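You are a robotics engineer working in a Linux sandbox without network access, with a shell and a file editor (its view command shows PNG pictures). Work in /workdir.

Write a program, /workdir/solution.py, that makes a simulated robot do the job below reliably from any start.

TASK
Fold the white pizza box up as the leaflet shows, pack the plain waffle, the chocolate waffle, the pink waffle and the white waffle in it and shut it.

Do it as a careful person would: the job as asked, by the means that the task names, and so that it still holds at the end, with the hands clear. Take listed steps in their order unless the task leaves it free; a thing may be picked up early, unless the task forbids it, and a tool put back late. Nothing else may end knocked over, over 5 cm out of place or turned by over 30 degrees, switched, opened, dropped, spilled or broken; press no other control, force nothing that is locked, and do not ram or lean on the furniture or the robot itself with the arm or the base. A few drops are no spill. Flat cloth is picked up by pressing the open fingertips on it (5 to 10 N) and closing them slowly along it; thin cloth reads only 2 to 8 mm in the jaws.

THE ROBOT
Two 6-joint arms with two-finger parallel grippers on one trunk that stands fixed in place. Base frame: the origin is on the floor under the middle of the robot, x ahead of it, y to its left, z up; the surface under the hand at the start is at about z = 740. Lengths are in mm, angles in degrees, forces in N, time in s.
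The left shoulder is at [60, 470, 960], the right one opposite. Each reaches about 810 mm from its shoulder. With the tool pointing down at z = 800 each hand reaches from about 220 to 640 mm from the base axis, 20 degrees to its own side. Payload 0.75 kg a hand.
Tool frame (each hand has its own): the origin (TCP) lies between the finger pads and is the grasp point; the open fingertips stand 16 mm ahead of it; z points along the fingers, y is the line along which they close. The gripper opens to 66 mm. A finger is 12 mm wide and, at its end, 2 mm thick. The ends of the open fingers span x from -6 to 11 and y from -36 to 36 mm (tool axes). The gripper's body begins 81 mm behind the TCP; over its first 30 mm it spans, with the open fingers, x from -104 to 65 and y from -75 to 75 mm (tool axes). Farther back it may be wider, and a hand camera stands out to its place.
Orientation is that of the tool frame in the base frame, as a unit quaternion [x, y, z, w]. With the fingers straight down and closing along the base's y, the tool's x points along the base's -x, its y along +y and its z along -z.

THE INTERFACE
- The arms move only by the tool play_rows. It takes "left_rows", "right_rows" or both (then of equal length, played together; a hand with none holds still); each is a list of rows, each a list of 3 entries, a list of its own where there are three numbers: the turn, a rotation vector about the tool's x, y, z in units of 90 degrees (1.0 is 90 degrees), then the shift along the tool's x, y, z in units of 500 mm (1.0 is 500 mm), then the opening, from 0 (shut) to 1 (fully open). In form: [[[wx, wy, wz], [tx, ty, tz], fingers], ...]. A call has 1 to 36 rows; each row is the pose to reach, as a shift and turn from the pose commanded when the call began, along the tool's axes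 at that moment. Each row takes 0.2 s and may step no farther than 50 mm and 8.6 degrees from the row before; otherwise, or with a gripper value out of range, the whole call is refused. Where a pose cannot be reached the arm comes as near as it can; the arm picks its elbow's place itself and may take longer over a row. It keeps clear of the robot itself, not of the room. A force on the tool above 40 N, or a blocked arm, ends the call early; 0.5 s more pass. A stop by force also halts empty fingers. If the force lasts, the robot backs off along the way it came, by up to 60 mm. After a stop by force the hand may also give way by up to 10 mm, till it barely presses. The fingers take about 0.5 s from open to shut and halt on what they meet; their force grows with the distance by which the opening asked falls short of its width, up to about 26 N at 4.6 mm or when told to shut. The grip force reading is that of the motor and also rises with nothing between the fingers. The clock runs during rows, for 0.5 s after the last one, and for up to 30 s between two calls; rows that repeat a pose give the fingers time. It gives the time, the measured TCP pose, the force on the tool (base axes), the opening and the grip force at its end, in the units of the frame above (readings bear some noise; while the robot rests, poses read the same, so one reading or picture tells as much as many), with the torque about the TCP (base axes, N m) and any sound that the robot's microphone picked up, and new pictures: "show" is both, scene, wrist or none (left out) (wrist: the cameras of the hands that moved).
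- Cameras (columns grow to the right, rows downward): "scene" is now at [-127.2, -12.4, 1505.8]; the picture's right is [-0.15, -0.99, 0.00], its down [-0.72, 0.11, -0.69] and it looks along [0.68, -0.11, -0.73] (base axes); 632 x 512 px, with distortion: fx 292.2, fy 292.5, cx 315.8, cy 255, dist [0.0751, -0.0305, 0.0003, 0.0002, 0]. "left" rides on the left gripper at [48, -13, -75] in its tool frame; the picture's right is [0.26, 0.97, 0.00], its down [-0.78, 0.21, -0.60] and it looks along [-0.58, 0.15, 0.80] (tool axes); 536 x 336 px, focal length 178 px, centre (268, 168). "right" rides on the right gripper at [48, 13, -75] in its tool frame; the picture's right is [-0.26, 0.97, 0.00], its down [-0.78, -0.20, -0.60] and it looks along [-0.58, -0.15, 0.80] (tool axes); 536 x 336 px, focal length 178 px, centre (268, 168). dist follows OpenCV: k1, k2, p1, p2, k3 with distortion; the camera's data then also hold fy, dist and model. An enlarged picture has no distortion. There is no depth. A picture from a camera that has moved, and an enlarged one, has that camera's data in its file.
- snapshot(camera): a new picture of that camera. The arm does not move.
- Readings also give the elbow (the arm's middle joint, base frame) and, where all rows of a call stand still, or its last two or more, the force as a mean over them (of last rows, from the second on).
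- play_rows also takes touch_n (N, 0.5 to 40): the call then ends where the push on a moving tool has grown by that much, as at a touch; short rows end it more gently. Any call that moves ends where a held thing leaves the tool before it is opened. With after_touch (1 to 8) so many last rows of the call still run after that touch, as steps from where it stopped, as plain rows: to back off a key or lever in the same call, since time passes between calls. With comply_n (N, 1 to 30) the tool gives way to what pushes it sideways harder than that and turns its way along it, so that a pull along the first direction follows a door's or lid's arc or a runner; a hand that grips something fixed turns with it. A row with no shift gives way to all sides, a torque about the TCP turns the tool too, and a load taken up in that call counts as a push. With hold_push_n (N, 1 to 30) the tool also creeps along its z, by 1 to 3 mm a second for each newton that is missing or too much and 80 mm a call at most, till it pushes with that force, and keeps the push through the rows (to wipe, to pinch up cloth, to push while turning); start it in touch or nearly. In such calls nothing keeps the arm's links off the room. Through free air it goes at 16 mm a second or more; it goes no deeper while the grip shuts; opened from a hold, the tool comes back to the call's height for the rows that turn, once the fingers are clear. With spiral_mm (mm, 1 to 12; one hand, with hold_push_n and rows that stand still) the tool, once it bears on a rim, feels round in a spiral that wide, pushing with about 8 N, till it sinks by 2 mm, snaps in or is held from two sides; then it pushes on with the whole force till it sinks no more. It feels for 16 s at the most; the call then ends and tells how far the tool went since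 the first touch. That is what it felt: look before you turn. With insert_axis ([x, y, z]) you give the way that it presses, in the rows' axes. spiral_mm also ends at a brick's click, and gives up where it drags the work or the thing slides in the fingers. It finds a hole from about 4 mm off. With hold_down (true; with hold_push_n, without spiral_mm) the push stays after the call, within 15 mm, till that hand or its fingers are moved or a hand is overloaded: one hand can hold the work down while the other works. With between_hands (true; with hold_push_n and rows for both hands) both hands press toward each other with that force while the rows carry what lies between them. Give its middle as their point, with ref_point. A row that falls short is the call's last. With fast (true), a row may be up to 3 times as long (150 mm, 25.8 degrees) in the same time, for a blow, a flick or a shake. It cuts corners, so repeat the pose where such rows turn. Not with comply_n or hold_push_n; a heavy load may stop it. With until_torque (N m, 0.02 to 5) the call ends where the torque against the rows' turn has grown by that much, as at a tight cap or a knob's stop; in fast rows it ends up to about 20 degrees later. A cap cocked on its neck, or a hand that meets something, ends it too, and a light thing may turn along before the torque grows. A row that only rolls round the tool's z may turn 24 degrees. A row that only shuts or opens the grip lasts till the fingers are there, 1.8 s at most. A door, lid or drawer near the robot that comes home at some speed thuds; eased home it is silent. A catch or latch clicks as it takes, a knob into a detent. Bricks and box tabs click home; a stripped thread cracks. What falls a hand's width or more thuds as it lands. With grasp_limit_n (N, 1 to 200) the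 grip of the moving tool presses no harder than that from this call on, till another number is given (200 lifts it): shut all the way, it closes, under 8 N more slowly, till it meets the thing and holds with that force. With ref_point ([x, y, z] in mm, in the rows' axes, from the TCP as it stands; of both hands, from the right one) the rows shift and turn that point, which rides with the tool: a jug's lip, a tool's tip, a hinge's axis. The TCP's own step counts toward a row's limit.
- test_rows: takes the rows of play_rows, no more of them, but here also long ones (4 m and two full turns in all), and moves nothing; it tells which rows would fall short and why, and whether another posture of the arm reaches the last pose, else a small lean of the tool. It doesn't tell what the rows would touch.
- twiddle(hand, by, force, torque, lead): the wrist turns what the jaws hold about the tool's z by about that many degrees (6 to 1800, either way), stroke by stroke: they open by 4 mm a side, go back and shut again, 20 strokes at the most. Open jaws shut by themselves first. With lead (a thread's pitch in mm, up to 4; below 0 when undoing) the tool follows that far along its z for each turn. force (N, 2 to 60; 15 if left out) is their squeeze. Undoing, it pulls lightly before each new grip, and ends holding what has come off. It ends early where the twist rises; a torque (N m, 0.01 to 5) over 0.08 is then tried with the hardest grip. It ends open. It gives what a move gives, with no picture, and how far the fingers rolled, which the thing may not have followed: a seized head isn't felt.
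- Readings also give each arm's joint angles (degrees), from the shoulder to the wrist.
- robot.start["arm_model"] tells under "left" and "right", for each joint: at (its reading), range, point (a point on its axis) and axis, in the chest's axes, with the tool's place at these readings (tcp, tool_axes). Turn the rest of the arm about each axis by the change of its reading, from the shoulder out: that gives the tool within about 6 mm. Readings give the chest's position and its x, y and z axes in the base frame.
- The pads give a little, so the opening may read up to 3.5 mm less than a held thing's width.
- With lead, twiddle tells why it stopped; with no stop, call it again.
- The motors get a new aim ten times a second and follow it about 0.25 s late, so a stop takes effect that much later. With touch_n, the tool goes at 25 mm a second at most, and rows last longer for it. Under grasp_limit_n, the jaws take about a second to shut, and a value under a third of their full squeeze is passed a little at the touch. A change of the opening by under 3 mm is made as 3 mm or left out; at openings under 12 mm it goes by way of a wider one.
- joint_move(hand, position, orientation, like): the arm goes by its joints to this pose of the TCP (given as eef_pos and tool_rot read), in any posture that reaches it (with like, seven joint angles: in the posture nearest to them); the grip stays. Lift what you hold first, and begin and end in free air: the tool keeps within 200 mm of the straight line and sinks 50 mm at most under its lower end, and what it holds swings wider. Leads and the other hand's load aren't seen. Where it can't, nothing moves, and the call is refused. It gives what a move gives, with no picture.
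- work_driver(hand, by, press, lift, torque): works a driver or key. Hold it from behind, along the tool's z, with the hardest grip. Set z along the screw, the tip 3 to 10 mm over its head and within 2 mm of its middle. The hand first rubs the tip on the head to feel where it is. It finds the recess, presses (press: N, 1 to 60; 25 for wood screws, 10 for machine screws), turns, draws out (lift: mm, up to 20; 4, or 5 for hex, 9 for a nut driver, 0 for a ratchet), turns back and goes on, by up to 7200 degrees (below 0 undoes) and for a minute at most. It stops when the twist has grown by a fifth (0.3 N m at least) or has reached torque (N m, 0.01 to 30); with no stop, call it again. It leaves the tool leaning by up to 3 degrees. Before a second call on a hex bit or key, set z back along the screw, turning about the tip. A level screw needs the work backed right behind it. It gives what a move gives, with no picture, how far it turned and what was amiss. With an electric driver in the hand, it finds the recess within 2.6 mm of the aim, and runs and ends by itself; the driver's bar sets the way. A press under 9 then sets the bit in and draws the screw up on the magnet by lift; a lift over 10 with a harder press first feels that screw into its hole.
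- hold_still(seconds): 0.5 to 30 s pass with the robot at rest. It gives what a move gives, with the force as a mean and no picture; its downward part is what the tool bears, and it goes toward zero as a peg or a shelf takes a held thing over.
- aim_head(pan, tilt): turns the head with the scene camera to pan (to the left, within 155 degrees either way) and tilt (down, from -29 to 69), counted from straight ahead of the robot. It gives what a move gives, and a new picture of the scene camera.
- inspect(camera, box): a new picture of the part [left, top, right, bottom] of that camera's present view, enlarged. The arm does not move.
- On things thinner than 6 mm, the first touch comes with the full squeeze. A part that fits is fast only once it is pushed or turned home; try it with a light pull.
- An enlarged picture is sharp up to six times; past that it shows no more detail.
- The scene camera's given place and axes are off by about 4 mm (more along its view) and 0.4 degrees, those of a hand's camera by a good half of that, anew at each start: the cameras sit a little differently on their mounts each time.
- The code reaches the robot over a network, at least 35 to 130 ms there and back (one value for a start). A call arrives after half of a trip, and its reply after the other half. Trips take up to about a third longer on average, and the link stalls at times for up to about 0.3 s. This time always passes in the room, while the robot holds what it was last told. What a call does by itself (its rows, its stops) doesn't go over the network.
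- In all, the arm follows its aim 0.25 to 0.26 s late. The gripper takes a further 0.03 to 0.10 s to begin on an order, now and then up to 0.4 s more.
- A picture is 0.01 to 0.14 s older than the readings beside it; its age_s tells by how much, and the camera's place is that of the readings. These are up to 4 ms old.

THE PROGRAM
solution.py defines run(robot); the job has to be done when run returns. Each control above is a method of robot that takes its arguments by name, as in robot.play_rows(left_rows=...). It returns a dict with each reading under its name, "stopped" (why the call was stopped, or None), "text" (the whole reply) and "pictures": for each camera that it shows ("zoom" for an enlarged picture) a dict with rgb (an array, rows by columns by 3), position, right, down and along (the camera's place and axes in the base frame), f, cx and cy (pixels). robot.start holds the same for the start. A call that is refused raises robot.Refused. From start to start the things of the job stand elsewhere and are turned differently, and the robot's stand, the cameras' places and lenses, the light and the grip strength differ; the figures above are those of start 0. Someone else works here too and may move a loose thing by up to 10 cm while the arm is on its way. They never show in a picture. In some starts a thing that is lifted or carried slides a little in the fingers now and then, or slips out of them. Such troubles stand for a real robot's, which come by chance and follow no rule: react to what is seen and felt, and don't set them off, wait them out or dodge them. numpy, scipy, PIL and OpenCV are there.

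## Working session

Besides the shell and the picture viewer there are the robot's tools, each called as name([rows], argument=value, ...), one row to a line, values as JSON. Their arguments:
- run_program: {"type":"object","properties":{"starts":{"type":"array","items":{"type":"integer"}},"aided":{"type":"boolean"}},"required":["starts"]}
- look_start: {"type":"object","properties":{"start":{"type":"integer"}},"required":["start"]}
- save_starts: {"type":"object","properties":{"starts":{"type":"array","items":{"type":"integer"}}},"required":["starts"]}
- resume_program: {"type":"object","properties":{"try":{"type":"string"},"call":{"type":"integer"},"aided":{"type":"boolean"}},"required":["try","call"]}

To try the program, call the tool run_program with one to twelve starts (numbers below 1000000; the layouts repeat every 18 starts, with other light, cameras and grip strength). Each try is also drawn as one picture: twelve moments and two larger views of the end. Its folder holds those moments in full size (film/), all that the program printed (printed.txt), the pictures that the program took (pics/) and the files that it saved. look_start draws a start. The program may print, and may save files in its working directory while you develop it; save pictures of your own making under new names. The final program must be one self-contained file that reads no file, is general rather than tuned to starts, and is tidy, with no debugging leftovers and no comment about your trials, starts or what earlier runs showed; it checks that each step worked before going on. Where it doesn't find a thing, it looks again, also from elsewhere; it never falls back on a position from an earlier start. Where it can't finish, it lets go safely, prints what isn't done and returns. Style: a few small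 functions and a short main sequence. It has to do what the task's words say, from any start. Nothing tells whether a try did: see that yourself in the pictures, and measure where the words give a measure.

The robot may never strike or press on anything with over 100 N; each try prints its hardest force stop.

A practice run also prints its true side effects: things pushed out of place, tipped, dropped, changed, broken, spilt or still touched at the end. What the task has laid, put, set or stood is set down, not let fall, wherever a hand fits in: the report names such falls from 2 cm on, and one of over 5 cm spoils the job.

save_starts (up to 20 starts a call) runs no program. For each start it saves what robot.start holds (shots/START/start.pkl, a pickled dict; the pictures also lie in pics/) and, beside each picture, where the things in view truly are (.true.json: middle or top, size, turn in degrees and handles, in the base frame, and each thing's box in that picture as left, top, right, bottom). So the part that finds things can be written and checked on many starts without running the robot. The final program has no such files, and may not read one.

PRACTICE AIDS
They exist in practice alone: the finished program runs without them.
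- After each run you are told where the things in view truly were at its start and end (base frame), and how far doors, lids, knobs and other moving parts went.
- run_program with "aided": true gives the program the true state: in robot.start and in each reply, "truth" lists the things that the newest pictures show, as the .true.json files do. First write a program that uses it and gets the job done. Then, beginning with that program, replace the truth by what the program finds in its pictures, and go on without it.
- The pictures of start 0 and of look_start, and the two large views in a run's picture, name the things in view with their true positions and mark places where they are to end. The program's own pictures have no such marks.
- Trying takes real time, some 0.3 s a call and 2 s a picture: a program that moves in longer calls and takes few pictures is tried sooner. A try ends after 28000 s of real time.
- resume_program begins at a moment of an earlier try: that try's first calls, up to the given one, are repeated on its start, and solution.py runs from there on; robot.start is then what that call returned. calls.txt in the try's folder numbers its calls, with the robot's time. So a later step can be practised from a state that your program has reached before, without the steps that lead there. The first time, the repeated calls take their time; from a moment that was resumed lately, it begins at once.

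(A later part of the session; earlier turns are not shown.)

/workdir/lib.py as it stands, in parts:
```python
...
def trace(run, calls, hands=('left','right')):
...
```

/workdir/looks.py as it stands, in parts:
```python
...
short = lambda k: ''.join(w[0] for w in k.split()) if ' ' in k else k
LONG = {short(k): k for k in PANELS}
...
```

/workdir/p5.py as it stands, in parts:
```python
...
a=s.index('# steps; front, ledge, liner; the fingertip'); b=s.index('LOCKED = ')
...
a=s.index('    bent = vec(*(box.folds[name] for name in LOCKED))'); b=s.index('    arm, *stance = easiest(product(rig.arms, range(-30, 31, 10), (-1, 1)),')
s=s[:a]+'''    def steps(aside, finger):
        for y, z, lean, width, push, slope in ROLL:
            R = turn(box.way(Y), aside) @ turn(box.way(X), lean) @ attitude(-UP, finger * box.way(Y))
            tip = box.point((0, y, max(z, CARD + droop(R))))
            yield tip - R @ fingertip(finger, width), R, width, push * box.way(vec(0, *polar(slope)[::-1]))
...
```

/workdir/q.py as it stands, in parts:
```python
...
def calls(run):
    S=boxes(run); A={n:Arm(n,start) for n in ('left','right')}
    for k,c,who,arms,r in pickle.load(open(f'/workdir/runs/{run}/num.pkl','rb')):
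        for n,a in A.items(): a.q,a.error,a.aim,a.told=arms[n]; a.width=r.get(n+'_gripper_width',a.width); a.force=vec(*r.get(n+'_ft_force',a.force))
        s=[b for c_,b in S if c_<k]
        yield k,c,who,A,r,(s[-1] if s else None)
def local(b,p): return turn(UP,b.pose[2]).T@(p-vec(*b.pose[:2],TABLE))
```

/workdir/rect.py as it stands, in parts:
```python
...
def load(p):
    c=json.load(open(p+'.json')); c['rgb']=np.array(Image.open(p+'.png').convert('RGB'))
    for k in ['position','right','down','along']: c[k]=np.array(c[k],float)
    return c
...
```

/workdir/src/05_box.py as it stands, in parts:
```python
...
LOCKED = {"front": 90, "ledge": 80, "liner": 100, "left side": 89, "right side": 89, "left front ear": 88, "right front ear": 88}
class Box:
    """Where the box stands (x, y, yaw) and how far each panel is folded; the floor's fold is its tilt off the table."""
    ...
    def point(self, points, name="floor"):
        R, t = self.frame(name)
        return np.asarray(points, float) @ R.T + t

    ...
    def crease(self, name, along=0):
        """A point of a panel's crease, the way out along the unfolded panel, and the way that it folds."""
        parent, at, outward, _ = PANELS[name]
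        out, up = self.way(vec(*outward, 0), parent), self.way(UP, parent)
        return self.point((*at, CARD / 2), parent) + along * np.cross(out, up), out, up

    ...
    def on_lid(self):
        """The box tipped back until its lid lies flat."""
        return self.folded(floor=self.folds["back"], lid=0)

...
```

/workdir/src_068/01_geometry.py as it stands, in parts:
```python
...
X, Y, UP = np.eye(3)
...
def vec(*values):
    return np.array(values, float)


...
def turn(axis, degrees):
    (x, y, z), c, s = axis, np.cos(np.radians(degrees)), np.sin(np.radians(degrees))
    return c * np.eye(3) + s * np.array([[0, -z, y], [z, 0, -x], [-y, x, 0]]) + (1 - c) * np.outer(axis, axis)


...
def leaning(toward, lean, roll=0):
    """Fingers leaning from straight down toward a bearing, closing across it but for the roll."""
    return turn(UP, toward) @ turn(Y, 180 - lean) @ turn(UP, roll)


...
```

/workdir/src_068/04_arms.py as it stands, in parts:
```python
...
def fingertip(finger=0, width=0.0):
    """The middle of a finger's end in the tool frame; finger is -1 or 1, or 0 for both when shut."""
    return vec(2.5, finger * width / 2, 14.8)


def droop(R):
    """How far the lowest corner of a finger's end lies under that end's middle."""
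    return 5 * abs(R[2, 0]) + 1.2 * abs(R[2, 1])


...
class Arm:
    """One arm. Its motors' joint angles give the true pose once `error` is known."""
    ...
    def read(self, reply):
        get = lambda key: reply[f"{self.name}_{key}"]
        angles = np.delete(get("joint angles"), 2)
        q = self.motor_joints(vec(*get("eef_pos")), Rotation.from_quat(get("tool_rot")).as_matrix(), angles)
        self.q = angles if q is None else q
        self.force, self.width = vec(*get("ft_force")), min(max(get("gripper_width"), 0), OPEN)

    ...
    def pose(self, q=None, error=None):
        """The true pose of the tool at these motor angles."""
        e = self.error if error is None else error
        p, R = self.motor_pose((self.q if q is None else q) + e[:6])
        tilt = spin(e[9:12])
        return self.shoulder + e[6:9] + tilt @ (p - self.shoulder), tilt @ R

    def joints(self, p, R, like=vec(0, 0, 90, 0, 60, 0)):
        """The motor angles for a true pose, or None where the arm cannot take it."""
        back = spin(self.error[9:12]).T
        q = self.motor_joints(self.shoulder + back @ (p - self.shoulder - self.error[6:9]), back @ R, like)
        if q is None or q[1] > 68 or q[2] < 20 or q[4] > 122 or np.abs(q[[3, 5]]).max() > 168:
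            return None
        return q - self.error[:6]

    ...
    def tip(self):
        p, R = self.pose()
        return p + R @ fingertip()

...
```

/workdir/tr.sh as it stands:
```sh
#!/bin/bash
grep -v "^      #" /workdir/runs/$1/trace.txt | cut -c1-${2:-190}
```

```bash
cd /workdir && ./tr.sh 068_start43 170 | grep -v cost | awk '/get the right wing/{p=1} p' | head -42 | sed 's/front=.. ledge=80 liner=[0-9]*//; s/[rl][fb]e=[0-9]* //g'; for r in runs/068_start*; do echo $r $(tail -1 $r/trace.txt | cut -c1-250); done
```

```text
STAGE 1_0 call 420 t=786 get the right wing off the table
STAGE 2_0 call 420 t=786 move the box
  LOOK #431 0.84 [386.6 -63.8 360. ]  rs=90 ls=88 lw=27 | off [-3.4 -5.8  0. ] 
  LOOK #444 0.82 [381.8 -63.6 362.9]  rs=90 rw=14 ls=89 lw=27 | off [-3.2 -5.6 -0.1] 
STAGE 1_1 call 444 t=835 get the right wing off the table
  LOOK #457 0.82 [369.3 -61.7 364.8]  rs=90 rw=51 ls=89 lw=27 | off [-3.7 -5.7 -0.2] 
STAGE 1_0 call 457 t=864 get the flap off the table
  LOOK #470 0.82 [368.  -67.4 365. ]  flap=17 rs=90 rw=53 ls=88 lw=25 | off [-3.  -5.4  0. ] 
STAGE 1_0 call 470 t=893 raise the back wall
  LOOK #489 0.78 [370.2 -68.8 364.9]  back=27 lid=7 flap=22 rs=91 rw=46 ls=88 lw=30 | off [-2.8 -6.8 -0.1] 
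STAGE 1_0 call 489 t=934 fold the left wing
STAGE 2_0 call 489 t=934 move the box
  LOOK #500 0.74 [435.5 -62.5 360.5] floor=30  back=31 flap=19 rs=90 rw=31 ls=89 lw=27 | off [ -3.5 -16.5   0.5] 
  LOOK #501 0.83 [435.2 -62.5 360.4] floor=31 front=116 ledge=80 liner=113 back=31 flap=20 rs=90 rw=29 ls=89 lw=27 | off [ -3.8 -16.5   0.4] 
  LOOK #525 0.80 [435.6 -65.5 360.5] front=121 ledge=80 liner=124 back=28 lid=3 flap=19 rs=91 rw=29 ls=88 lw=95 | off [-2.4 -6.5  0.5] 
STAGE 1_0 call 525 t=1010 fold the right wing
STAGE 2_0 call 525 t=1010 move the box
  TROUBLE Trouble the wall is not between the fingers @ tow
  LOOK #535 0.81 [451.6 -49.9 360.6] front=121 ledge=80 liner=123 back=25 flap=19 rs=91 rw=34 ls=88 lw=96 | off [-2.4 -6.9 -0.4] 
STAGE 2_1 call 535 t=1030 move the box
  TROUBLE Trouble the wall is not between the fingers @ tow
  LOOK #545 0.78 [466.6 -34.7 360.7] front=114 ledge=80 liner=120 back=25 flap=11 rs=91 rw=33 ls=88 lw=96 | off [-2.4 -6.7 -0.3] 
  TROUBLE Trouble there is no way for the hand to get there @ act>sweep>feasible>feasible
  LOOK #546 0.80 [466.3 -35.  360.7] front=106 ledge=80 liner=118 back=25 flap=19 rs=91 rw=71 ls=88 lw=96 | off [-2.7 -7.  -0.3] 
STAGE 1_1 call 546 t=1049 fold the right wing
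STAGE 2_0 call 546 t=1049 move the box
  LOOK #557 0.77 [386.8 -66.  359.6]  back=26 lid=2 flap=18 rs=91 rw=63 ls=88 lw=96 | off [-3.2 -7.  -0.4] 
STAGE 2_1 call 557 t=1079 move the box
  LOOK #568 0.77 [386.4 -64.9 360.4]  back=28 flap=18 rs=91 rw=67 ls=88 lw=95 | off [-2.6 -6.9 -0.6] 
  LOOK #591 0.90 [385.1 -63.  360.4] floor=29  back=30 lid=-2 flap=21 rs=90 rw=21 ls=88 lw=96 | off [ -3.9 -15.   -
STAGE 1_2 call 591 t=1149 fold the right wing
  LOOK #615 0.91 [384.6 -63.5 360.4] floor=29  back=31 lid=-3 flap=22 rs=90 rw=100 ls=88 lw=97 | off [ -4.4 -14.5  
STAGE 1_0 call 615 t=1198 fold the flap
  LOOK #637 0.88 [384.3 -63.8 360.4] floor=29  back=31 lid=-3 flap=74 rs=90 rw=101 ls=88 lw=96 | off [ -3.7 -14.8  
STAGE 1_0 call 637 t=1244 move the box
  LOOK #648 0.79 [371.1 -61.8 359.6]  back=32 lid=-3 flap=74 rs=91 rw=102 ls=88 lw=95 | off [-2.9 -2.8 -0.4] 
  WAFFLES [array([ 312., -268.,   76.]), array([ 392., -296.,   68.]), array([ 472., -322.,   72.]), array([ 552., -350.,   68.])]
STAGE 1_0 call 649 t=1266 pack all the waffles
    sight (array([-1.,  3., -2.]), np.float64(771.0))
    sight (array([0., 1., 0.]), np.float64(827.5))
  LOOK #665 0.79 [372.8 -59.8 359.9]  back=30 flap=74 rs=91 rw=101 ls=88 lw=95 | off [-2.2 -3.8 -0.1] 
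  WAFFLES [array([416., -24.,   0.]), array([ 392., -296.,   68.]), array([ 472., -322.,   72.]), array([ 552., -350.,   68.])]
runs/068_start36 END t=1765 calls=952 retries=['get left side off x2', 'lock front wall x3', 'get left wing off x2', 'move box x2', 'pack all waffles x4', 'shut lid x4']
runs/068_start37 END t=1536 calls=828 retries=['get right side off x2', 'get left side off x2', 'get liner off table x2', 'lock front wall x4', 'get left wing off x2', 'get right wing off x2', 'pack all waffles x4']
runs/068_start39 END t=1702 calls=1016 retries=['get right side off x2', 'get left side off x2', 'fold right front ear x2', 'get liner off table x3', 'lock front wall x6']
runs/068_start40 END t=1225 calls=586 retries=['get left side off x2', 'get right side off x2', 'get liner off table x2', 'get left wing off x2', 'get flap off table x2', 'fold right wing x2']
runs/068_start42 END t=1349 calls=686 retries=['get left side off x3', 'lock front wall x3', 'get left wing off x2', 'move box x4']
runs/068_start43 END t=1462 calls=756 retries=['get left side off x3', 'get right side off x2', 'move box x2', 'get liner off table x2', 'get left wing off x2', 'get right wing off x2', 'move box x2', 'move box x2', 'fold right wing x3', 'pack all waffles x4']
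runs/068_start45 END t=1345 calls=679 retries=['get right side off x2', 'get left side off x2', 'get left wing off x2', 'pack all waffles x4']
runs/068_start47 END t=1476 calls=745 retries=['get right side off x2', 'get left side off x2', 'get liner off table x2', 'get left wing off x2', 'get flap off table x2', 'move box x2', 'pack all waffles x4']
runs/068_start48 END t=1332 calls=705 retries=['get right side off x2', 'get left side off x2', 'get liner off table x2', 'pack all waffles x4']
runs/068_start49 END t=1323 calls=686 retries=['get right side off x2', 'get left side off x2', 'get liner off table x2', 'get left wing off x2', 'pack all waffles x4']
runs/068_start50 END t=1464 calls=881 retries=['get left side off x3', 'get right side off x2', 'fold right front ear x2', 'get liner off table x2', 'lock front wall x6']
runs/068_start51 END t=1370 calls=686 retries=['get left side off x2', 'get right side off x2', 'fold left front ear x2', 'get left wing off x2', 'get right wing off x2', 'pack all waffles x4']
```

```bash
cd /workdir && cat q.py; cat > sw_an.py <<'E'
import sys,glob,os,re; runs=sys.argv[1:]; sys.argv=['x']; exec(open('looks.py').read())
start=pickle.load(open('/workdir/shots/16/start.pkl','rb'))
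for run in runs:
    NUM=pickle.load(open(f'runs/{run}/num.pkl','rb')); T=open(f'runs/{run}/trace.txt').read().split('\n')
    goal={}; g=''; last=''
    for l in T:
        m=re.match(r'STAGE \S+ call \d+ t=\d+ (fold the .*)',l)
        if m: g=m.group(1)[9:]
        m=re.match(r'  LOOK #(\d+) (wide )?(\S+) \[(.*?)\] (.*)\| off (.*)', l)
        if m: last=m
        m=re.match(r'      #(\d+)',l)
        if m: goal[int(m.group(1))]=(g,last)
    for i,n in enumerate(NUM):
        if n[2][:2]==['carry','sweep'] and NUM[i-1][2][0]=='come_down':
            name,m=goal[n[0]]
            if 'ear' in name: continue
            folds={LONG[a]:float(b) for a,b in (x.split('=') for x in m.group(5).split())}
            box=Box(vec(*map(float,m.group(4).split())),**folds).on_lid(); c,out,up=box.crease(name)
            arm=max(('left','right'),key=lambda a:np.linalg.norm(n[3][a][2][0]-NUM[i-1][3][a][2][0])); A=Arm(arm,start); s=''
            for k in (i-1,i,i+1):
                A.q,A.error,A.aim,_=NUM[k][3][arm]; t=A.tip()-c; a=A.aim[0]+A.aim[1]@fingertip()-c
                s+=f' ({t@out:.0f},{t@up:.0f})/({a@out:.0f},{a@up:.0f})'
            R=NUM[i-1][3][arm][2][1]
            print(run[9:],n[0],short(name),f'{folds.get(name,0):.0f}',arm[0],s,'lean out %.0f'%np.degrees(np.arctan2(-R[:,2]@out,-R[2,2])),'close.out %.1f'%abs(R[:,1]@out))
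E
python3 sw_an.py 068_start{40,36,37,43,47,49}
```

```text
import pickle,glob,sys,numpy as np
exec(''.join(open(f).read() for f in sorted(glob.glob('/workdir/src/*.py'))))
np.set_printoptions(precision=1,suppress=True,linewidth=200)
start=pickle.load(open('/workdir/shots/16/start.pkl','rb'))
def states(run):
    return sorted((pickle.load(open(f,'rb')) for f in glob.glob(f'/workdir/runs/{run}/st*.pkl')),key=lambda s:s['calls'])
def boxes(run):
    import re
    LONG={(''.join(w[0] for w in k.split()) if ' ' in k else k):k for k in PANELS}
    return [(int(m.group(1)),Box(vec(*map(float,m.group(3).split())),**{LONG[a]:float(b) for a,b in (x.split('=') for x in m.group(4).split())})) for m in (re.match(r'  LOOK #(\d+) (?:wide )?(\S+) \[(.*?)\] (.*)\|',l) for l in open(f'/workdir/runs/{run}/trace.txt')) if m]
def calls(run):
    S=boxes(run); A={n:Arm(n,start) for n in ('left','right')}
    for k,c,who,arms,r in pickle.load(open(f'/workdir/runs/{run}/num.pkl','rb')):
        for n,a in A.items(): a.q,a.error,a.aim,a.told=arms[n]; a.width=r.get(n+'_gripper_width',a.width); a.force=vec(*r.get(n+'_ft_force',a.force))
        s=[b for c_,b in S if c_<k]
        yield k,c,who,A,r,(s[-1] if s else None)
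def local(b,p): return turn(UP,b.pose[2]).T@(p-vec(*b.pose[:2],TABLE))
40 82 ls 23 l  (53,3)/(53,12) (45,21)/(53,4) (35,34)/(41,18) lean out 11 close.out 1.0
40 143 rs 23 r  (56,1)/(53,11) (50,15)/(53,3) (37,31)/(41,18) lean out 10 close.out 0.1
40 515 rw 20 l  (47,4)/(45,11) (28,17)/(45,3) (20,30)/(34,14) lean out 11 close.out 0.1
40 562 rw 40 l  (-41,3)/(-42,11) (-56,20)/(-42,3) (-68,27)/(-52,14) lean out 5 close.out 0.3
36 69 rs 19 r  (56,2)/(53,10) (50,17)/(53,2) (40,30)/(41,18) lean out 1 close.out 0.0
36 141 ls 20 l  (53,4)/(53,12) (46,22)/(53,4) (36,34)/(41,18) lean out 11 close.out 1.0
36 610 rw 20 l  (45,2)/(45,11) (42,11)/(45,3) (32,25)/(34,14) lean out 11 close.out 0.0
36 645 lw 23 r  (46,6)/(45,12) (37,18)/(45,4) (28,31)/(34,14) lean out -1 close.out 1.0
36 669 flap 20 r  (44,2)/(44,10) (40,13)/(44,2) (27,26)/(33,14) lean out 11 close.out 0.0
37 81 rs 18 l  (54,4)/(53,11) (47,18)/(53,3) (37,32)/(41,18) lean out 10 close.out 1.0
37 144 ls 25 r  (57,2)/(53,10) (47,17)/(53,2) (33,29)/(41,18) lean out 0 close.out 0.0
37 638 lw 27 r  (48,4)/(45,11) (40,16)/(45,3) (29,26)/(34,14) lean out 11 close.out 0.1
37 673 rw 24 l  (46,5)/(45,12) (36,17)/(45,4) (27,25)/(34,14) lean out 11 close.out 1.0
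37 697 flap 23 l  (46,2)/(44,10) (42,12)/(44,2) (31,26)/(33,14) lean out 11 close.out 0.0
43 95 ls 22 r  (53,0)/(53,10) (47,17)/(53,2) (36,29)/(41,18) lean out 11 close.out 1.0
43 158 rs 24 l  (53,4)/(53,12) (45,19)/(53,4) (34,33)/(41,18) lean out 13 close.out 1.0
43 511 lw 27 l  (45,3)/(45,10) (37,14)/(45,2) (27,26)/(34,14) lean out 11 close.out 0.0
43 578 rw 67 l  (33,18)/(32,25) (23,30)/(32,17) (4,31)/(23,28) lean out 11 close.out 1.0
43 601 rw 21 l  (43,3)/(45,12) (36,15)/(45,4) (26,27)/(34,14) lean out 11 close.out 1.0
43 625 flap 22 l  (44,3)/(44,10) (39,14)/(44,2) (29,24)/(33,14) lean out 11 close.out 0.0
47 82 rs 23 l  (55,1)/(53,10) (45,16)/(53,2) (33,31)/(42,18) lean out 0 close.out 1.0
47 154 ls 24 l  (53,4)/(53,12) (45,18)/(53,4) (32,32)/(41,18) lean out 11 close.out 1.0
47 514 rw 19 l  (45,2)/(45,11) (39,12)/(45,3) (29,24)/(34,14) lean out 11 close.out 1.0
47 549 lw 22 r  (46,6)/(45,12) (39,20)/(45,4) (30,31)/(34,14) lean out 0 close.out 1.0
47 573 flap 13 r  (46,1)/(44,10) (43,9)/(44,2) (25,31)/(33,14) lean out 11 close.out 0.0
49 81 rs 22 l  (54,3)/(53,10) (47,16)/(53,2) (30,32)/(41,18) lean out 9 close.out 1.0
49 142 ls 21 l  (53,4)/(53,12) (45,19)/(53,4) (34,32)/(41,18) lean out 12 close.out 1.0
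49 466 rw 19 r  (47,2)/(45,10) (43,11)/(45,2) (27,28)/(34,14) lean out 11 close.out 0.0
49 501 lw 23 r  (45,4)/(45,12) (37,15)/(45,4) (29,25)/(34,14) lean out 11 close.out 1.0
49 525 flap 16 r  (46,2)/(44,10) (41,13)/(44,2) (26,28)/(33,14) lean out 11 close.out 0.0
```

```bash
cd /workdir && cat roll_an.py | head -20; ./tr.sh 068_start39 150 | awk '/lock the front wall/{p=1} p' | grep -v cost | head -40 | sed 's/[rl][fb]e=[0-9]* //g'
```

```text
import sys
from q import *
def rolls(run, full=False):
    cur=[]; truth={}
    for l in open(f'runs/{run}/trace.txt'):
        m=__import__('re').match(r'      #(\d+) .* TRUE (.*)',l)
        if m: truth[int(m.group(1))]=m.group(2)
    for k,c,who,A,r,b in calls(run):
        if c=='play_rows' and (who==['carry','roll_over'] or who[0] in('roll_over','click_tabs')):
            arm=max(A.values(),key=lambda a:-local(b,a.tip())[1]) if who[0]!='click_tabs' else arm
            p,R=arm.pose(); t=sorted((local(b,p+R@fingertip(s,arm.width)) for s in (-1,1)),key=lambda v:-v[1]); F=turn(UP,b.pose[2]).T@arm.force
            o=A['left' if arm.name=='right' else 'right']; ot=local(b,o.tip())
            cur.append((k,who[0][:3],f"{k} {who[0][:3]} w{arm.width:.0f} in({t[0][1]:.0f},{t[0][2]:.0f}) out({t[1][1]:.0f},{t[1][2]:.0f}) F({F[1]:.0f},{F[2]:.0f})"+(f" o{ot} F{o.force[2]:.0f}" if who[0]=='click_tabs' else '')+(' CLICK' if 'click' in r.get('heard','') else ''),arm.width))
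    return cur
if __name__=='__main__':
    for run in sys.argv[2:]:
        print('==',run); cur=rolls(run); n=0
        for a,b in zip(cur,[(0,)]+cur):
            if a[0]-b[0]>8: n+=1; print('--')
            if n>int(sys.argv[1]): break
STAGE 1_0 call 308 t=576 lock the front wall
STAGE 2_0 call 308 t=576 get the liner off the table
STAGE 3_0 call 308 t=576 move the box
  LOOK #319 0.94 [421.  135.4 186.2] rs=89 ls=89 | off [4.  0.4 0.2] 
   STOP #328 ['pinch_up', 'act'] stopped in row 10 (left hand): the force on the tool passed its limit at 40 N (the readings are from after the
  TROUBLE Trouble stopped in row 10 (left hand): the force on the tool passed its limit at 40 N (the readings are from after the stop); th @ act>pinch
  LOOK #333 0.89 [422.6 133.5 186.2] liner=3 rs=89 ls=89 | off [4.6 0.5 0.2] 
STAGE 2_1 call 333 t=623 get the liner off the table
  LOOK #346 0.87 [424.2 125.  186.3] liner=13 rs=89 ls=89 | off [4.2 1.  0.3] 
STAGE 2_2 call 346 t=651 get the liner off the table
  LOOK #359 0.87 [425.1 116.9 186.3] liner=19 rs=89 ls=89 | off [5.1 0.9 0.3] 
STAGE 2_0 call 359 t=679 move the box
  LOOK #370 0.89 [420.2 134.8 186.7] liner=21 rs=89 ls=89 | off [ 5.2  0.8 -0.3] 
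   STOP #395 ['carry', 'roll_over'] stopped in row 3 (left hand): the held thing left the tool; the commanded pose is now the measured one
   STOP #397 ['carry', 'roll_over'] stopped in row 1 (left hand): the held thing left the tool; the commanded pose is now the measured one
   STOP #466 ['rise', 'click_tabs'] stopped in row 6 (right hand): the force on the tool passed its limit at 40 N (the readings are from after the
  TROUBLE Trouble stopped in row 6 (right hand): the force on the tool passed its limit at 40 N (the readings are from after the stop); th @ act>click
   TEXT #476 ['park', 'let_go'] heard: thud
  LOOK #477 0.08 [437.1 136.5 184.4] front=105 ledge=80 liner=100 rs=92 ls=106 | off [-39.9  82.5   0.4] 
  LOOK #478 0.07 [435.9 129.6 185. ] front=24 rs=93 ls=103 | off [-41.1  75.6   1. ] 
  LOOK #480 wide 0.82 [483.   53.8 183.9] front=48 ledge=50 liner=67 rs=86 ls=92 | off [ 6.  -0.2 -0.1] 
  LOOK #481 0.79 [481.8  53.9 184. ] front=51 ledge=10 liner=39 rs=87 ls=90 | off [ 4.8 -0.1  0. ] 
STAGE 1_1 call 481 t=863 lock the front wall
STAGE 2_0 call 481 t=863 move the box
  LOOK #492 0.78 [420.1 135.7 186.7] front=51 ledge=10 liner=43 rs=88 ls=90 | off [ 4.1 -0.3 -0.3] 
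   STOP #585 ['rise', 'click_tabs'] stopped in row 6 (right hand): the force on the tool passed its limit at 40 N (the readings are from after the
  TROUBLE Trouble stopped in row 6 (right hand): the force on the tool passed its limit at 40 N (the readings are from after the stop); th @ act>click
  LOOK #596 0.84 [420.8 128.8 188.8] front=89 ledge=80 liner=115 rs=87 ls=90 | off [ 4.8 -0.2 -0.2] 
STAGE 1_2 call 596 t=1048 lock the front wall
  LOOK #694 0.83 [415.6 139.1 187.3] front=53 ledge=10 liner=41 rs=86 ls=89 | off [4.6 0.1 0.3] 
STAGE 1_3 call 694 t=1195 lock the front wall
   STOP #787 ['rise', 'click_tabs'] stopped in row 6 (right hand): the force on the tool passed its limit at 40 N (the readings are from after the
  TROUBLE Trouble stopped in row 6 (right hand): the force on the tool passed its limit at 40 N (the readings are from after the stop); th @ act>click
   TEXT #797 ['park', 'let_go'] heard: thud
  LOOK #798 0.06 [432.6 137.8 185.9] front=105 ledge=80 liner=100 rs=83 ls=110 | off [-33.4  88.8   2.9] 
  LOOK #799 0.06 [433.9 131.6 184.8] liner=10 rs=83 ls=111 | off [-32.1  82.6   1.8] 
  LOOK #801 wide 0.83 [471.5  49.8 182.5] front=47 ledge=50 liner=68 rs=86 ls=92 | off [ 5.5  0.8 -0.5] 
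  LOOK #802 0.84 [470.5  50.1 182.6] front=49 ledge=50 liner=66 rs=87 ls=90 | off [ 4.5  1.1 -0.4] 
STAGE 1_4 call 802 t=1359 lock the front wall
STAGE 2_0 call 802 t=1359 move the box
```

```bash
cd /workdir && python3 roll_an.py 1 068_start39 | cut -c1-100; grep -n "#46[4-9] \|#47[0-6] " runs/068_start39/trace.txt | cut -c1-150; python3 - <<'E'
from q import *
for k,c,who,A,r,b in calls('068_start39'):
    if k in (405,406,407,410,465,466):
        for a in A.values():
            p,R=a.pose(); Rb=turn(UP,b.pose[2]).T@R
            print(k,a.name,a.q,'x',Rb[:,0].round(2).tolist(),'y',Rb[:,1].round(2).tolist(),'z',Rb[:,2].round(2).tolist())
E
```

```text
== 068_start39
--
380 car w0 in(-175,12) out(-175,12) F(0,-4)
381 car w0 in(-163,32) out(-163,32) F(-3,-4)
382 car w0 in(-143,50) out(-143,50) F(-4,-4)
383 car w0 in(-121,65) out(-121,65) F(-4,-2)
384 car w0 in(-96,73) out(-96,73) F(-5,5)
385 car w16 in(-81,75) out(-94,65) F(-1,8)
386 car w66 in(-78,74) out(-131,35) F(0,7)
387 car w60 in(-79,71) out(-117,25) F(-2,4)
388 car w42 in(-69,71) out(-97,40) F(-2,-2)
389 car w36 in(-59,69) out(-86,44) F(-3,1)
390 car w36 in(-49,59) out(-81,44) F(-2,6)
391 car w33 in(-50,47) out(-82,39) F(-3,5)
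392 car w30 in(-52,38) out(-82,35) F(-2,5)
393 car w28 in(-52,27) out(-79,26) F(-1,4)
394 car w24 in(-55,21) out(-79,21) F(-1,5)
395 car w21 in(-58,16) out(-79,16) F(1,1)
396 car w20 in(-60,11) out(-80,11) F(4,5)
397 car w21 in(-59,11) out(-80,11) F(1,-1)
398 car w21 in(-60,11) out(-81,11) F(8,1)
399 rol w12 in(-68,10) out(-80,10) F(5,-3)
400 rol w8 in(-72,13) out(-80,13) F(-1,-3)
406 cli w8 in(-73,17) out(-81,17) F(1,-4) o[ 83.9 -77.6  64.5] F1
407 cli w8 in(-73,17) out(-81,17) F(1,-4) o[ 85.5 -79.1  62.1] F3
408 cli w8 in(-72,17) out(-81,17) F(1,-4) o[ 86.7 -78.3  57.8] F11
409 cli w8 in(-72,17) out(-81,17) F(1,-5) o[ 86.7 -78.   57. ] F18
410 cli w8 in(-72,18) out(-81,18) F(1,-5) o[ 86.7 -77.9  56.9] F25
411 cli w11 in(-70,17) out(-81,17) F(-0,0) o[ 85.8 -77.1  56.3] F21
412 cli w8 in(-71,17) out(-79,17) F(-1,1) o[ 85.7 -77.1  56.2] F24
413 cli w12 in(-69,17) out(-81,17) F(-1,-0) o[ 84.6 -76.5  55.8] F23
414 cli w8 in(-71,17) out(-79,17) F(-0,-1) o[ 84.7 -76.6  55.7] F23
415 cli w8 in(-70,17) out(-78,17) F(-1,3) o[ 85.6 -75.1  56. ] F-9
416 cli w8 in(-69,17) out(-77,17) F(1,-1) o[ 86.4 -73.8  56.2] F1
417 cli w8 in(-70,19) out(-79,19) F(-1,-0) o[ 84.3 -76.1  58.7] F2
418 cli w8 in(-71,18) out(-79,18) F(1,-0) o[ 84.9 -75.4  56.2] F12
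419 cli w8 in(-70,18) out(-79,18) F(1,0) o[ 84.9 -74.9  56.2] F14
420 cli w8 in(-70,18) out(-79,18) F(2,1) o[ 84.9 -74.7  56.1] F23
421 cli w12 in(-69,19) out(-80,18) F(1,-1) o[ 85.  -74.3  55.8] F21
422 cli w8 in(-70,18) out(-79,18) F(1,1) o[ 85.1 -74.3  55.6] F21
423 cli w12 in(-69,18) out(-81,18) F(1,0) o[ 85.1 -74.1  55.6] F22
424 cli w8 in(-71,18) out(-79,18) F(2,0) o[ 85.2 -74.2  55.6] F21
425 cli w8 in(-70,19) out(-79,19) F(1,4) o[ 84.7 -73.9  57.4] F-9
426 cli w8 in(-72,20) out(-80,20) F(-1,3) o[ 82.1 -78.   60.7] F2
427 cli w8 in(-74,20) out(-83,20) F(-2,1) o[ 80.6 -81.5  59.8] F3
428 cli w8 in(-74,20) out(-83,20) F(-1,1) o[ 81.6 -81.3  55.8] F13
429 cli w8 in(-74,20) out(-83,20) F(-0,-0) o[ 81.6 -81.3  55.8] F17
430 cli w8 in(-74,20) out(-83,20) F(-1,1) o[ 81.7 -81.2  55.8] F24
431 cli w11 in(-72,20) out(-83,19) F(-3,1) o[ 81.1 -80.6  55.7] F24
432 cli w8 in(-73,19) out(-82,19) F(0,2) o[ 81.1 -80.6  55.6] F24
433 cli w12 in(-70,19) out(-83,19) F(-1,-0) o[ 81.1 -80.6  55.6] F24
434 cli w8 in(-73,19) out(-81,19) F(-2,0) o[ 81.2 -80.7  55.6] F25
435 cli w8 in(-72,20) out(-80,20) F(-2,5) o[ 81.  -79.6  56.9] F-9
436 cli w8 in(-68,20) out(-77,20) F(2,2) o[ 83.4 -74.2  56.6] F-1
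437 cli w8 in(-70,20) out(-78,20) F(0,2) o[ 82.  -76.4  56.6] F2
438 cli w8 in(-70,20) out(-79,20) F(0,-0) o[ 82.1 -76.9  55.7] F13
439 cli w8 in(-71,20) out(-79,20) F(0,1) o[ 81.9 -77.1  55.7] F19
440 cli w8 in(-71,20) out(-79,19) F(1,1) o[ 81.9 -76.9  55.7] F25
441 cli w12 in(-69,20) out(-81,19) F(-2,1) o[ 81.9 -76.9  55.6] F25
442 cli w8 in(-71,20) out(-79,19) F(1,3) o[ 81.9 -76.8  55.6] F24
443 cli w12 in(-69,19) out(-81,19) F(1,1) o[ 81.9 -76.9  55.6] F24
444 cli w8 in(-71,19) out(-80,19) F(-1,1) o[ 81.9 -76.9  55.6] F24
445 cli w8 in(-70,20) out(-78,20) F(-0,5) o[ 83.  -74.5  55.9] F-8
446 cli w8 in(-68,20) out(-76,20) F(0,2) o[ 84.5 -71.3  56.8] F0
447 cli w8 in(-69,20) out(-77,20) F(-0,2) o[ 83.5 -73.8  56.9] F1
448 cli w8 in(-69,20) out(-78,20) F(-0,1) o[ 83.7 -73.5  55.8] F12
449 cli w8 in(-69,20) out(-78,19) F(2,0) o[ 83.6 -73.6  55.7] F18
450 cli w8 in(-69,19) out(-78,19) F(1,0) o[ 83.6 -73.5  55.6] F26
451 cli w12 in(-68,20) out(-80,19) F(1,1) o[ 83.5 -73.3  55.4] F24
452 cli w8 in(-70,19) out(-78,19) F(3,6) o[ 83.4 -73.3  55.4] F24
453 cli w12 in(-68,19) out(-80,19) F(-0,0) o[ 83.5 -73.3  55.4] F25
454 cli w8 in(-70,19) out(-78,19) F(1,0) o[ 83.5 -73.2  55.4] F25
455 cli w8 in(-68,20) out(-77,20) F(0,4) o[ 84.1 -72.1  57. ] F-9
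456 cli w8 in(-70,22) out(-79,22) F(-2,2) o[ 81.4 -75.8  60.6] F2
457 cli w8 in(-73,21) out(-81,21) F(-3,-0) o[ 79.7 -80.4  60.2] F3
458 cli w8 in(-73,21) out(-81,21) F(-0,1) o[ 81.1 -79.3  56.1] F14
459 cli w8 in(-72,21) out(-80,21) F(-1,0) o[ 81.2 -79.   55.9] F16
460 cli w8 in(-72,21) out(-80,21) F(-1,0) o[ 81.3 -78.9  55.7] F24
461 cli w12 in(-69,21) out(-80,21) F(-3,2) o[ 80.8 -78.2  55.5] F22
462 cli w8 in(-70,21) out(-79,21) F(-1,2) o[ 80.8 -78.1  55.4] F24
463 cli w12 in(-68,21) out(-80,21) F(-1,1) o[ 80.8 -78.1  55.4] F25
464 cli w8 in(-69,21) out(-78,21) F(-0,1) o[ 80.8 -78.1  55.4] F24
465 cli w8 in(-69,21) out(-77,21) F(-1,4) o[ 80.9 -76.5  55.8] F-9
--
535:      #464 837s play_ click_tabs<act L tip[436.6 210.8 760.9] F[1. 0. 1.] w8.4 
536:      #465 839s play_ click_tabs<act R tip[330.9 201.4 795.8] F[ 5. 11. -9.] w0.0 
537:      #466 841s play_ rise<click_tabs R tip[327.8 194.6 796. ] F[ 0.  1. -0.] w0.0 
538:   STOP #466 ['rise', 'click_tabs'] stopped in row 6 (right hand): the force on the tool passed its limit at 40 N (the readings are from after the
540:      #467 842s play_ let_go<let_go L tip[433.3 205.3 761.5] F[-0. -0. -1.] w8.4 
541:      #468 843s play_ let_go<let_go L tip[433.4 204.9 761.5] F[-2.  0.  0.] w22.4 
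542:      #469 844s play_ let_go<let_go L tip[433.5 205.2 761.5] F[ 1. -1. -0.] w65.8 
543:      #470 845s play_ let_go<let_go L tip[432.8 206.2 789.7] F[ 0. -0. -4.] w65.8 
544:      #471 848s play_ rise<let_go L tip[402.  243.1 894.5] F[ 6. -3. -1.] w65.8 
545:      #472 849s play_ let_go<let_go R tip[327.9 194.6 795.9] F[-1. -0.  1.] w0.0 
546:      #473 850s play_ let_go<let_go R tip[317.8 175.  813.9] F[ 5. 11. -2.] w0.0 
547:      #474 853s play_ rise<let_go R tip[304.1 130.3 922.1] F[ 3. 10. -0.] w0.0 
548:      #475 854s joint park<let_go L tip[293.  398.3 995.9] F[ 4. -0.  1.] w65.8 
549:      #476 856s joint park<let_go R tip[ 293.6 -398.9  996.6] F[3. 1. 1.] w0.0 
550:   TEXT #476 ['park', 'let_go'] heard: thud
405 left [33.9 36.1 94.6  0.6 49.5 40.1] x [1.0, -0.01, -0.0] y [-0.01, -1.0, -0.0] z [-0.0, 0.0, -1.0]
405 right [68.7 59.  51.7 -1.9 24.1 55.9] x [0.89, 0.0, -0.45] y [0.28, -0.78, 0.56] z [-0.35, -0.63, -0.7]
406 left [33.8 36.1 94.5  0.6 49.5 40.1] x [1.0, -0.01, -0.0] y [-0.01, -1.0, -0.0] z [-0.0, 0.0, -1.0]
406 right [68.7 59.1 51.7 -2.8 23.3 56.6] x [0.89, -0.0, -0.46] y [0.29, -0.78, 0.56] z [-0.36, -0.63, -0.69]
407 left [33.8 36.2 94.5  0.6 49.6 40. ] x [1.0, -0.01, -0.0] y [-0.01, -1.0, -0.0] z [-0.0, 0.0, -1.0]
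407 right [68.8 59.4 51.8 -2.2 22.6 55.9] x [0.89, -0.0, -0.46] y [0.29, -0.77, 0.57] z [-0.36, -0.64, -0.68]
410 left [33.9 36.1 94.5  0.5 49.6 40.3] x [1.0, -0.0, -0.0] y [-0.0, -1.0, -0.0] z [-0.0, 0.0, -1.0]
410 right [68.8 59.7 52.  -2.5 22.6 57.1] x [0.89, -0.01, -0.45] y [0.28, -0.78, 0.57] z [-0.35, -0.63, -0.69]
465 left [33.9 35.7 94.3  1.3 49.6 39.6] x [1.0, -0.01, -0.01] y [-0.01, -1.0, -0.02] z [-0.01, 0.02, -1.0]
465 right [68.4 60.5 50.2 -2.2 24.2 55.7] x [0.89, 0.0, -0.45] y [0.28, -0.78, 0.55] z [-0.35, -0.62, -0.7]
466 left [34.5 35.7 94.2  1.5 49.6 40.4] x [1.0, -0.0, -0.0] y [-0.0, -1.0, -0.02] z [-0.0, 0.02, -1.0]
466 right [68.5 60.1 49.2 -2.6 29.1 56.2] x [0.9, 0.02, -0.43] y [0.26, -0.81, 0.52] z [-0.34, -0.58, -0.74]
```

```bash
cd /workdir && cat > cl_an.py <<'E'
import sys
from q import *
for run in sys.argv[1:]:
    rows=[(k,who,{n:(local(b,a.tip()),a.force.copy(),a.width,turn(UP,b.pose[2]).T@a.pose()[1]) for n,a in A.items()},r) for k,c,who,A,r,b in calls(run) if b is not None and c=='play_rows' and who[0]=='click_tabs']
    out=[]; n=0
    for i,(k,who,S,r) in enumerate(rows):
        pin=max(S,key=lambda a:S[a][2]); o='left' if pin=='right' else 'right'
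        if i and k-rows[i-1][0]>3: out.append('\n     '); n+=1
        if n>1: break
        if S[pin][2]>10 and rows[i-1][2][pin][2]<10 and rows[i-2][2][pin][2]<10:
            R=S[o][3]; before=rows[i-1][2][o][0]; wall=rows[i-1][2][pin][0]
            j=next((j for j in range(i,min(i+6,len(rows))) if rows[j][2][o][1][2]<8),None)
            out.append(f"[y{before[1]-wall[1]:+.1f} z{before[2]-droop(R):.1f}>{rows[(j or i+1)-1][2][o][0][2]-droop(R):.1f} F{rows[i-1][2][o][1][2]:.0f} h{wall[2]:.0f}"+(' CLICK%d'%[q-i for q in range(i-3,min(i+4,len(rows))) if 'click' in rows[q][3].get('heard','')][0] if any('click' in x[3].get('heard','') for x in rows[i-3:i+4]) else '')+(' STUCK' if j and rows[j][2][o][1][2]<-6 else '')+']')
        elif 'click' in r.get('heard','') and S[pin][2]<10 and rows[i-1][2][pin][2]<10: out.append('[early CLICK F%.0f]'%S[o][1][2])
    if rows: R=rows[1][2][o][3]; print(run,o[0],'x%.0f'%rows[1][2][o][0][0],'lean%.0f'%np.degrees(np.arccos(-R[2,2])),'xz%.2f yz%.2f xY%.2f'%(R[2,0],R[2,1],R[1,0]),*out)
E
python3 cl_an.py $(cd runs; ls -d 057_* 059_* 068_*)
```

```text
057_start0 r x85 lean46 xz0.37 yz-0.62 xY-0.01 [y-1.2 z52.6>51.3 F23 h13 CLICK0]
057_start1 l x-85 lean34 xz-0.54 yz0.15 xY0.84 [y+0.9 z52.9>48.8 F22 h13 CLICK0]
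057_start15 l x-84 lean30 xz-0.38 yz0.33 xY0.93 [y+0.8 z53.5>50.4 F26 h20 CLICK0]
057_start16 r x85 lean46 xz0.37 yz-0.62 xY-0.00 [y+0.4 z52.3>51.0 F23 h14 CLICK0]
057_start2 r x86 lean47 xz0.37 yz-0.63 xY-0.00 [y-0.1 z53.2>51.7 F24 h13 CLICK0]
057_start3 r x85 lean46 xz0.38 yz-0.61 xY-0.00 [y+0.5 z52.5>51.6 F24 h13 CLICK0]
057_start4 r x84 lean46 xz-0.70 yz-0.20 xY0.72 [y+2.9 z50.6>30.2 F25 h12 CLICK0]
057_start6 r x84 lean47 xz-0.70 yz-0.20 xY0.71 [y+11.2 z34.5>29.5 F18 h13] [y+11.8 z31.2>30.0 F16 h15] [y-0.4 z51.7>51.7 F27 h16]
057_start7 l x-85 lean30 xz-0.38 yz0.33 xY0.93 [y+0.7 z54.8>51.1 F26 h13 CLICK0]
057_start9 r x85 lean46 xz0.36 yz-0.62 xY-0.00 [y+0.1 z53.3>52.0 F24 h14 CLICK0]
059_start20 r x85 lean46 xz-0.70 yz-0.20 xY0.72 [y+3.1 z51.1>24.0 F24 h13 CLICK3]
059_start23 r x86 lean43 xz-0.55 yz-0.40 xY0.84 [y+1.5 z51.1>46.8 F24 h13 CLICK0]
059_start26 r x85 lean46 xz-0.69 yz-0.20 xY0.72 [y+2.7 z50.2>31.9 F24 h13 CLICK0]
059_start28 r x85 lean43 xz-0.55 yz-0.41 xY0.84 [y+2.0 z51.4>48.4 F24 h13 CLICK0]
059_start30 r x84 lean46 xz-0.70 yz-0.20 xY0.72 [y+4.0 z49.4>36.2 F24 h14 CLICK0]
059_start31 r x85 lean46 xz0.37 yz-0.62 xY-0.00 [y-0.9 z53.2>52.2 F23 h13 CLICK0]
059_start32 r x84 lean47 xz-0.70 yz-0.20 xY0.72 [y+10.4 z33.3>27.2 F19 h16] [y+13.6 z29.1>23.3 F16 h18] [y-2.1 z54.8>22.0 F26 h18 CLICK0]
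059_start35 r x84 lean47 xz-0.70 yz-0.20 xY0.72 [y+2.3 z51.7>31.4 F26 h13 CLICK0]
068_start36 r x84 lean45 xz-0.69 yz-0.16 xY0.73 [y+11.5 z28.4>27.2 F14 h14] [y+14.8 z31.3>27.8 F15 h15] [y+15.4 z25.1>22.5 F15 h15] [y+13.2 z28.7>26.6 F15 h15] [y+18.8 z29.1>25.7 F14 h15] [y+14.6 z26.4>24.6 F14 h15] 
      
     
068_start37 l x-85 lean24 xz-0.22 yz0.35 xY0.98 [y-0.6 z57.5>55.9 F28 h13] [y+3.0 z55.5>55.7 F25 h15] [y-2.8 z56.1>55.9 F27 h14] [y+0.6 z56.2>54.7 F28 h16 CLICK0]
068_start39 r x86 lean47 xz-0.46 yz0.57 xY-0.00 [y-1.4 z54.0>52.7 F25 h18 STUCK] [y-0.1 z53.2>52.7 F23 h18 STUCK] [y-2.8 z52.9>52.7 F24 h20 STUCK] [y-2.1 z52.8>52.7 F25 h19 STUCK] [y-0.0 z52.7>52.5 F26 h19 STUCK] [y-2.7 z52.8>52.5 F24 h21 STUCK] 
      [y-0.4 z53.9>52.6 F24 h13 STUCK] [y+1.4 z53.0>52.8 F24 h13 STUCK] [y-0.5 z53.2>52.8 F21 h15 STUCK] [y+0.1 z52.9>52.7 F22 h15 STUCK] [y+1.7 z52.9>52.8 F22 h15 STUCK] [y-0.8 z53.0>52.8 F25 h15 STUCK] 
     
068_start40 r x87 lean46 xz-0.69 yz-0.21 xY0.72 [y+12.7 z36.3>35.6 F19 h16] [y+15.1 z35.6>34.2 F20 h16] [y+5.3 z49.7>30.2 F25 h16 CLICK0]
068_start42 r x84 lean47 xz-0.70 yz-0.21 xY0.72 [y+11.2 z33.6>31.7 F17 h12] [y+11.7 z34.2>32.2 F16 h14] [y+1.0 z49.6>49.6 F24 h15]
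068_start43 l x-85 lean24 xz-0.20 yz0.36 xY0.98 [y+0.7 z54.3>51.6 F23 h26 CLICK0]
068_start45 r x84 lean45 xz-0.69 yz-0.12 xY0.72 [y+3.2 z50.3>50.3 F24 h17 CLICK0]
068_start47 r x86 lean46 xz-0.53 yz0.48 xY0.01 [y+8.8 z38.4>33.9 F18 h16] [y+13.0 z35.2>29.6 F18 h17] [y-1.8 z55.0>53.3 F26 h17 CLICK0]
068_start48 r x84 lean46 xz-0.69 yz-0.21 xY0.72 [y+11.9 z36.5>36.2 F19 h15] [y+12.0 z37.6>37.1 F20 h14] [y+2.5 z51.6>51.6 F25 h13 CLICK0]
068_start49 r x86 lean46 xz-0.69 yz-0.21 xY0.72 [y+3.5 z50.0>50.0 F25 h18 CLICK0]
068_start50 r x85 lean45 xz-0.69 yz-0.12 xY0.72 [y+5.0 z48.0>19.9 F22 h12] [y+21.1 z21.2>20.0 F11 h14] [y+22.4 z3.4>3.4 F5 h14] [y+18.0 z20.2>19.3 F12 h15] [y+22.0 z20.2>19.6 F12 h16] [y+15.2 z20.0>19.8 F12 h17] 
      [y+2.6 z50.1>20.0 F24 h12] [y+19.9 z21.5>19.8 F10 h14] [y-0.7 z51.7>51.7 F24 h14] [y+20.8 z20.3>19.7 F13 h15] [y+22.4 z20.2>20.0 F14 h16] [y+15.7 z19.6>19.4 F14 h16] 
     
068_start51 l x-85 lean22 xz-0.01 yz0.38 xY1.00 [y-0.2 z57.2>54.3 F26 h25 CLICK0]
```

```bash
cd /workdir && python3 - <<'E'
from q import *
A={n:Arm(n,start) for n in ('left','right')}
for pose,name in (((420,135,186),'right'),((420,160,196),'right'),((390,20,0),'left')):
    box=Box(pose,**LOCKED); arm=A[name]
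    for x in (85,-85):
        pt=box.point((x,-84,54))
        for lean in (47,56,60):
            s=''
            for off in (-40,-20,0,20,40):
                R=leaning(box.pose[2]-90+off,lean,0)
                p=pt-R@fingertip(); q=arm.joints(p,R)
                s+=f' {off}:'+('   None        ' if q is None else f'[{q[2]:3.0f}{q[3]:4.0f}{q[4]:4.0f}{q[5]:5.0f}]')
            print(pose,x,lean,s, 'xz %.1f'%R[2,0])
E
```

```text
(420, 135, 186) 85 47  -40:[ 45 -26  28   34] -20:[ 47  17  24  -22] 0:   None         20:   None         40:   None         xz -0.7
(420, 135, 186) 85 56  -40:[ 56 -60  16   68] -20:[ 58  52  10  -57] 0:[ 45  60  34  -77] 20:   None         40:   None         xz -0.8
(420, 135, 186) 85 60  -40:[ 59 -86  15   94] -20:[ 61  93   9  -98] 0:[ 48  72  32  -88] 20:   None         40:   None         xz -0.9
(420, 135, 186) -85 47  -40:   None         -20:   None         0:   None         20:   None         40:   None         xz -0.7
(420, 135, 186) -85 56  -40:   None         -20:   None         0:   None         20:   None         40:   None         xz -0.8
(420, 135, 186) -85 60  -40:   None         -20:   None         0:   None         20:   None         40:   None         xz -0.9
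(420, 160, 196) 85 47  -40:[ 46  -8  24   11] -20:[ 41  29  32  -40] 0:   None         20:   None         40:   None         xz -0.7
(420, 160, 196) 85 56  -40:[ 57 -31   8   34] -20:[ 52  60  21  -70] 0:   None         20:   None         40:   None         xz -0.8
(420, 160, 196) 85 60  -40:[ 60  84  -4  -81] -20:[ 56  79  19  -90] 0:   None         20:   None         40:   None         xz -0.9
(420, 160, 196) -85 47  -40:   None         -20:   None         0:   None         20:   None         40:   None         xz -0.7
(420, 160, 196) -85 56  -40:   None         -20:   None         0:   None         20:   None         40:   None         xz -0.8
(420, 160, 196) -85 60  -40:   None         -20:   None         0:   None         20:   None         40:   None         xz -0.9
(390, 20, 0) 85 47  -40:   None         -20:   None         0:[ 55  52  43  -80] 20:[ 69  50  22  -64] 40:[ 73 -11  10   13] xz -0.7
(390, 20, 0) 85 56  -40:   None         -20:   None         0:[ 61  71  42  -98] 20:[ 76  93  20 -107] 40:[ 80  24  -6  -22] xz -0.8
(390, 20, 0) 85 60  -40:   None         -20:   None         0:[ 63  79  42 -106] 20:[ 78 109  22 -123] 40:[ 82  12 -12  -10] xz -0.9
(390, 20, 0) -85 47  -40:[ 65  54  63 -106] -20:[ 84  65  43 -104] 0:[ 95  82  24 -105] 20:[100 -49  -6   44] 40:[ 98 -95  15  110] xz -0.7
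(390, 20, 0) -85 56  -40:[ 66  63  67 -114] -20:[ 86  80  47 -120] 0:[ 99 110  30 -134] 20:[105 -16 -20   11] 40:[103  49 -24  -34] xz -0.8
(390, 20, 0) -85 60  -40:[ 66  67  68 -117] -20:[ 87  86  49 -126] 0:[101 118  34 -142] 20:[107 -13 -27    8] 40:[105  41 -30  -26] xz -0.9
```

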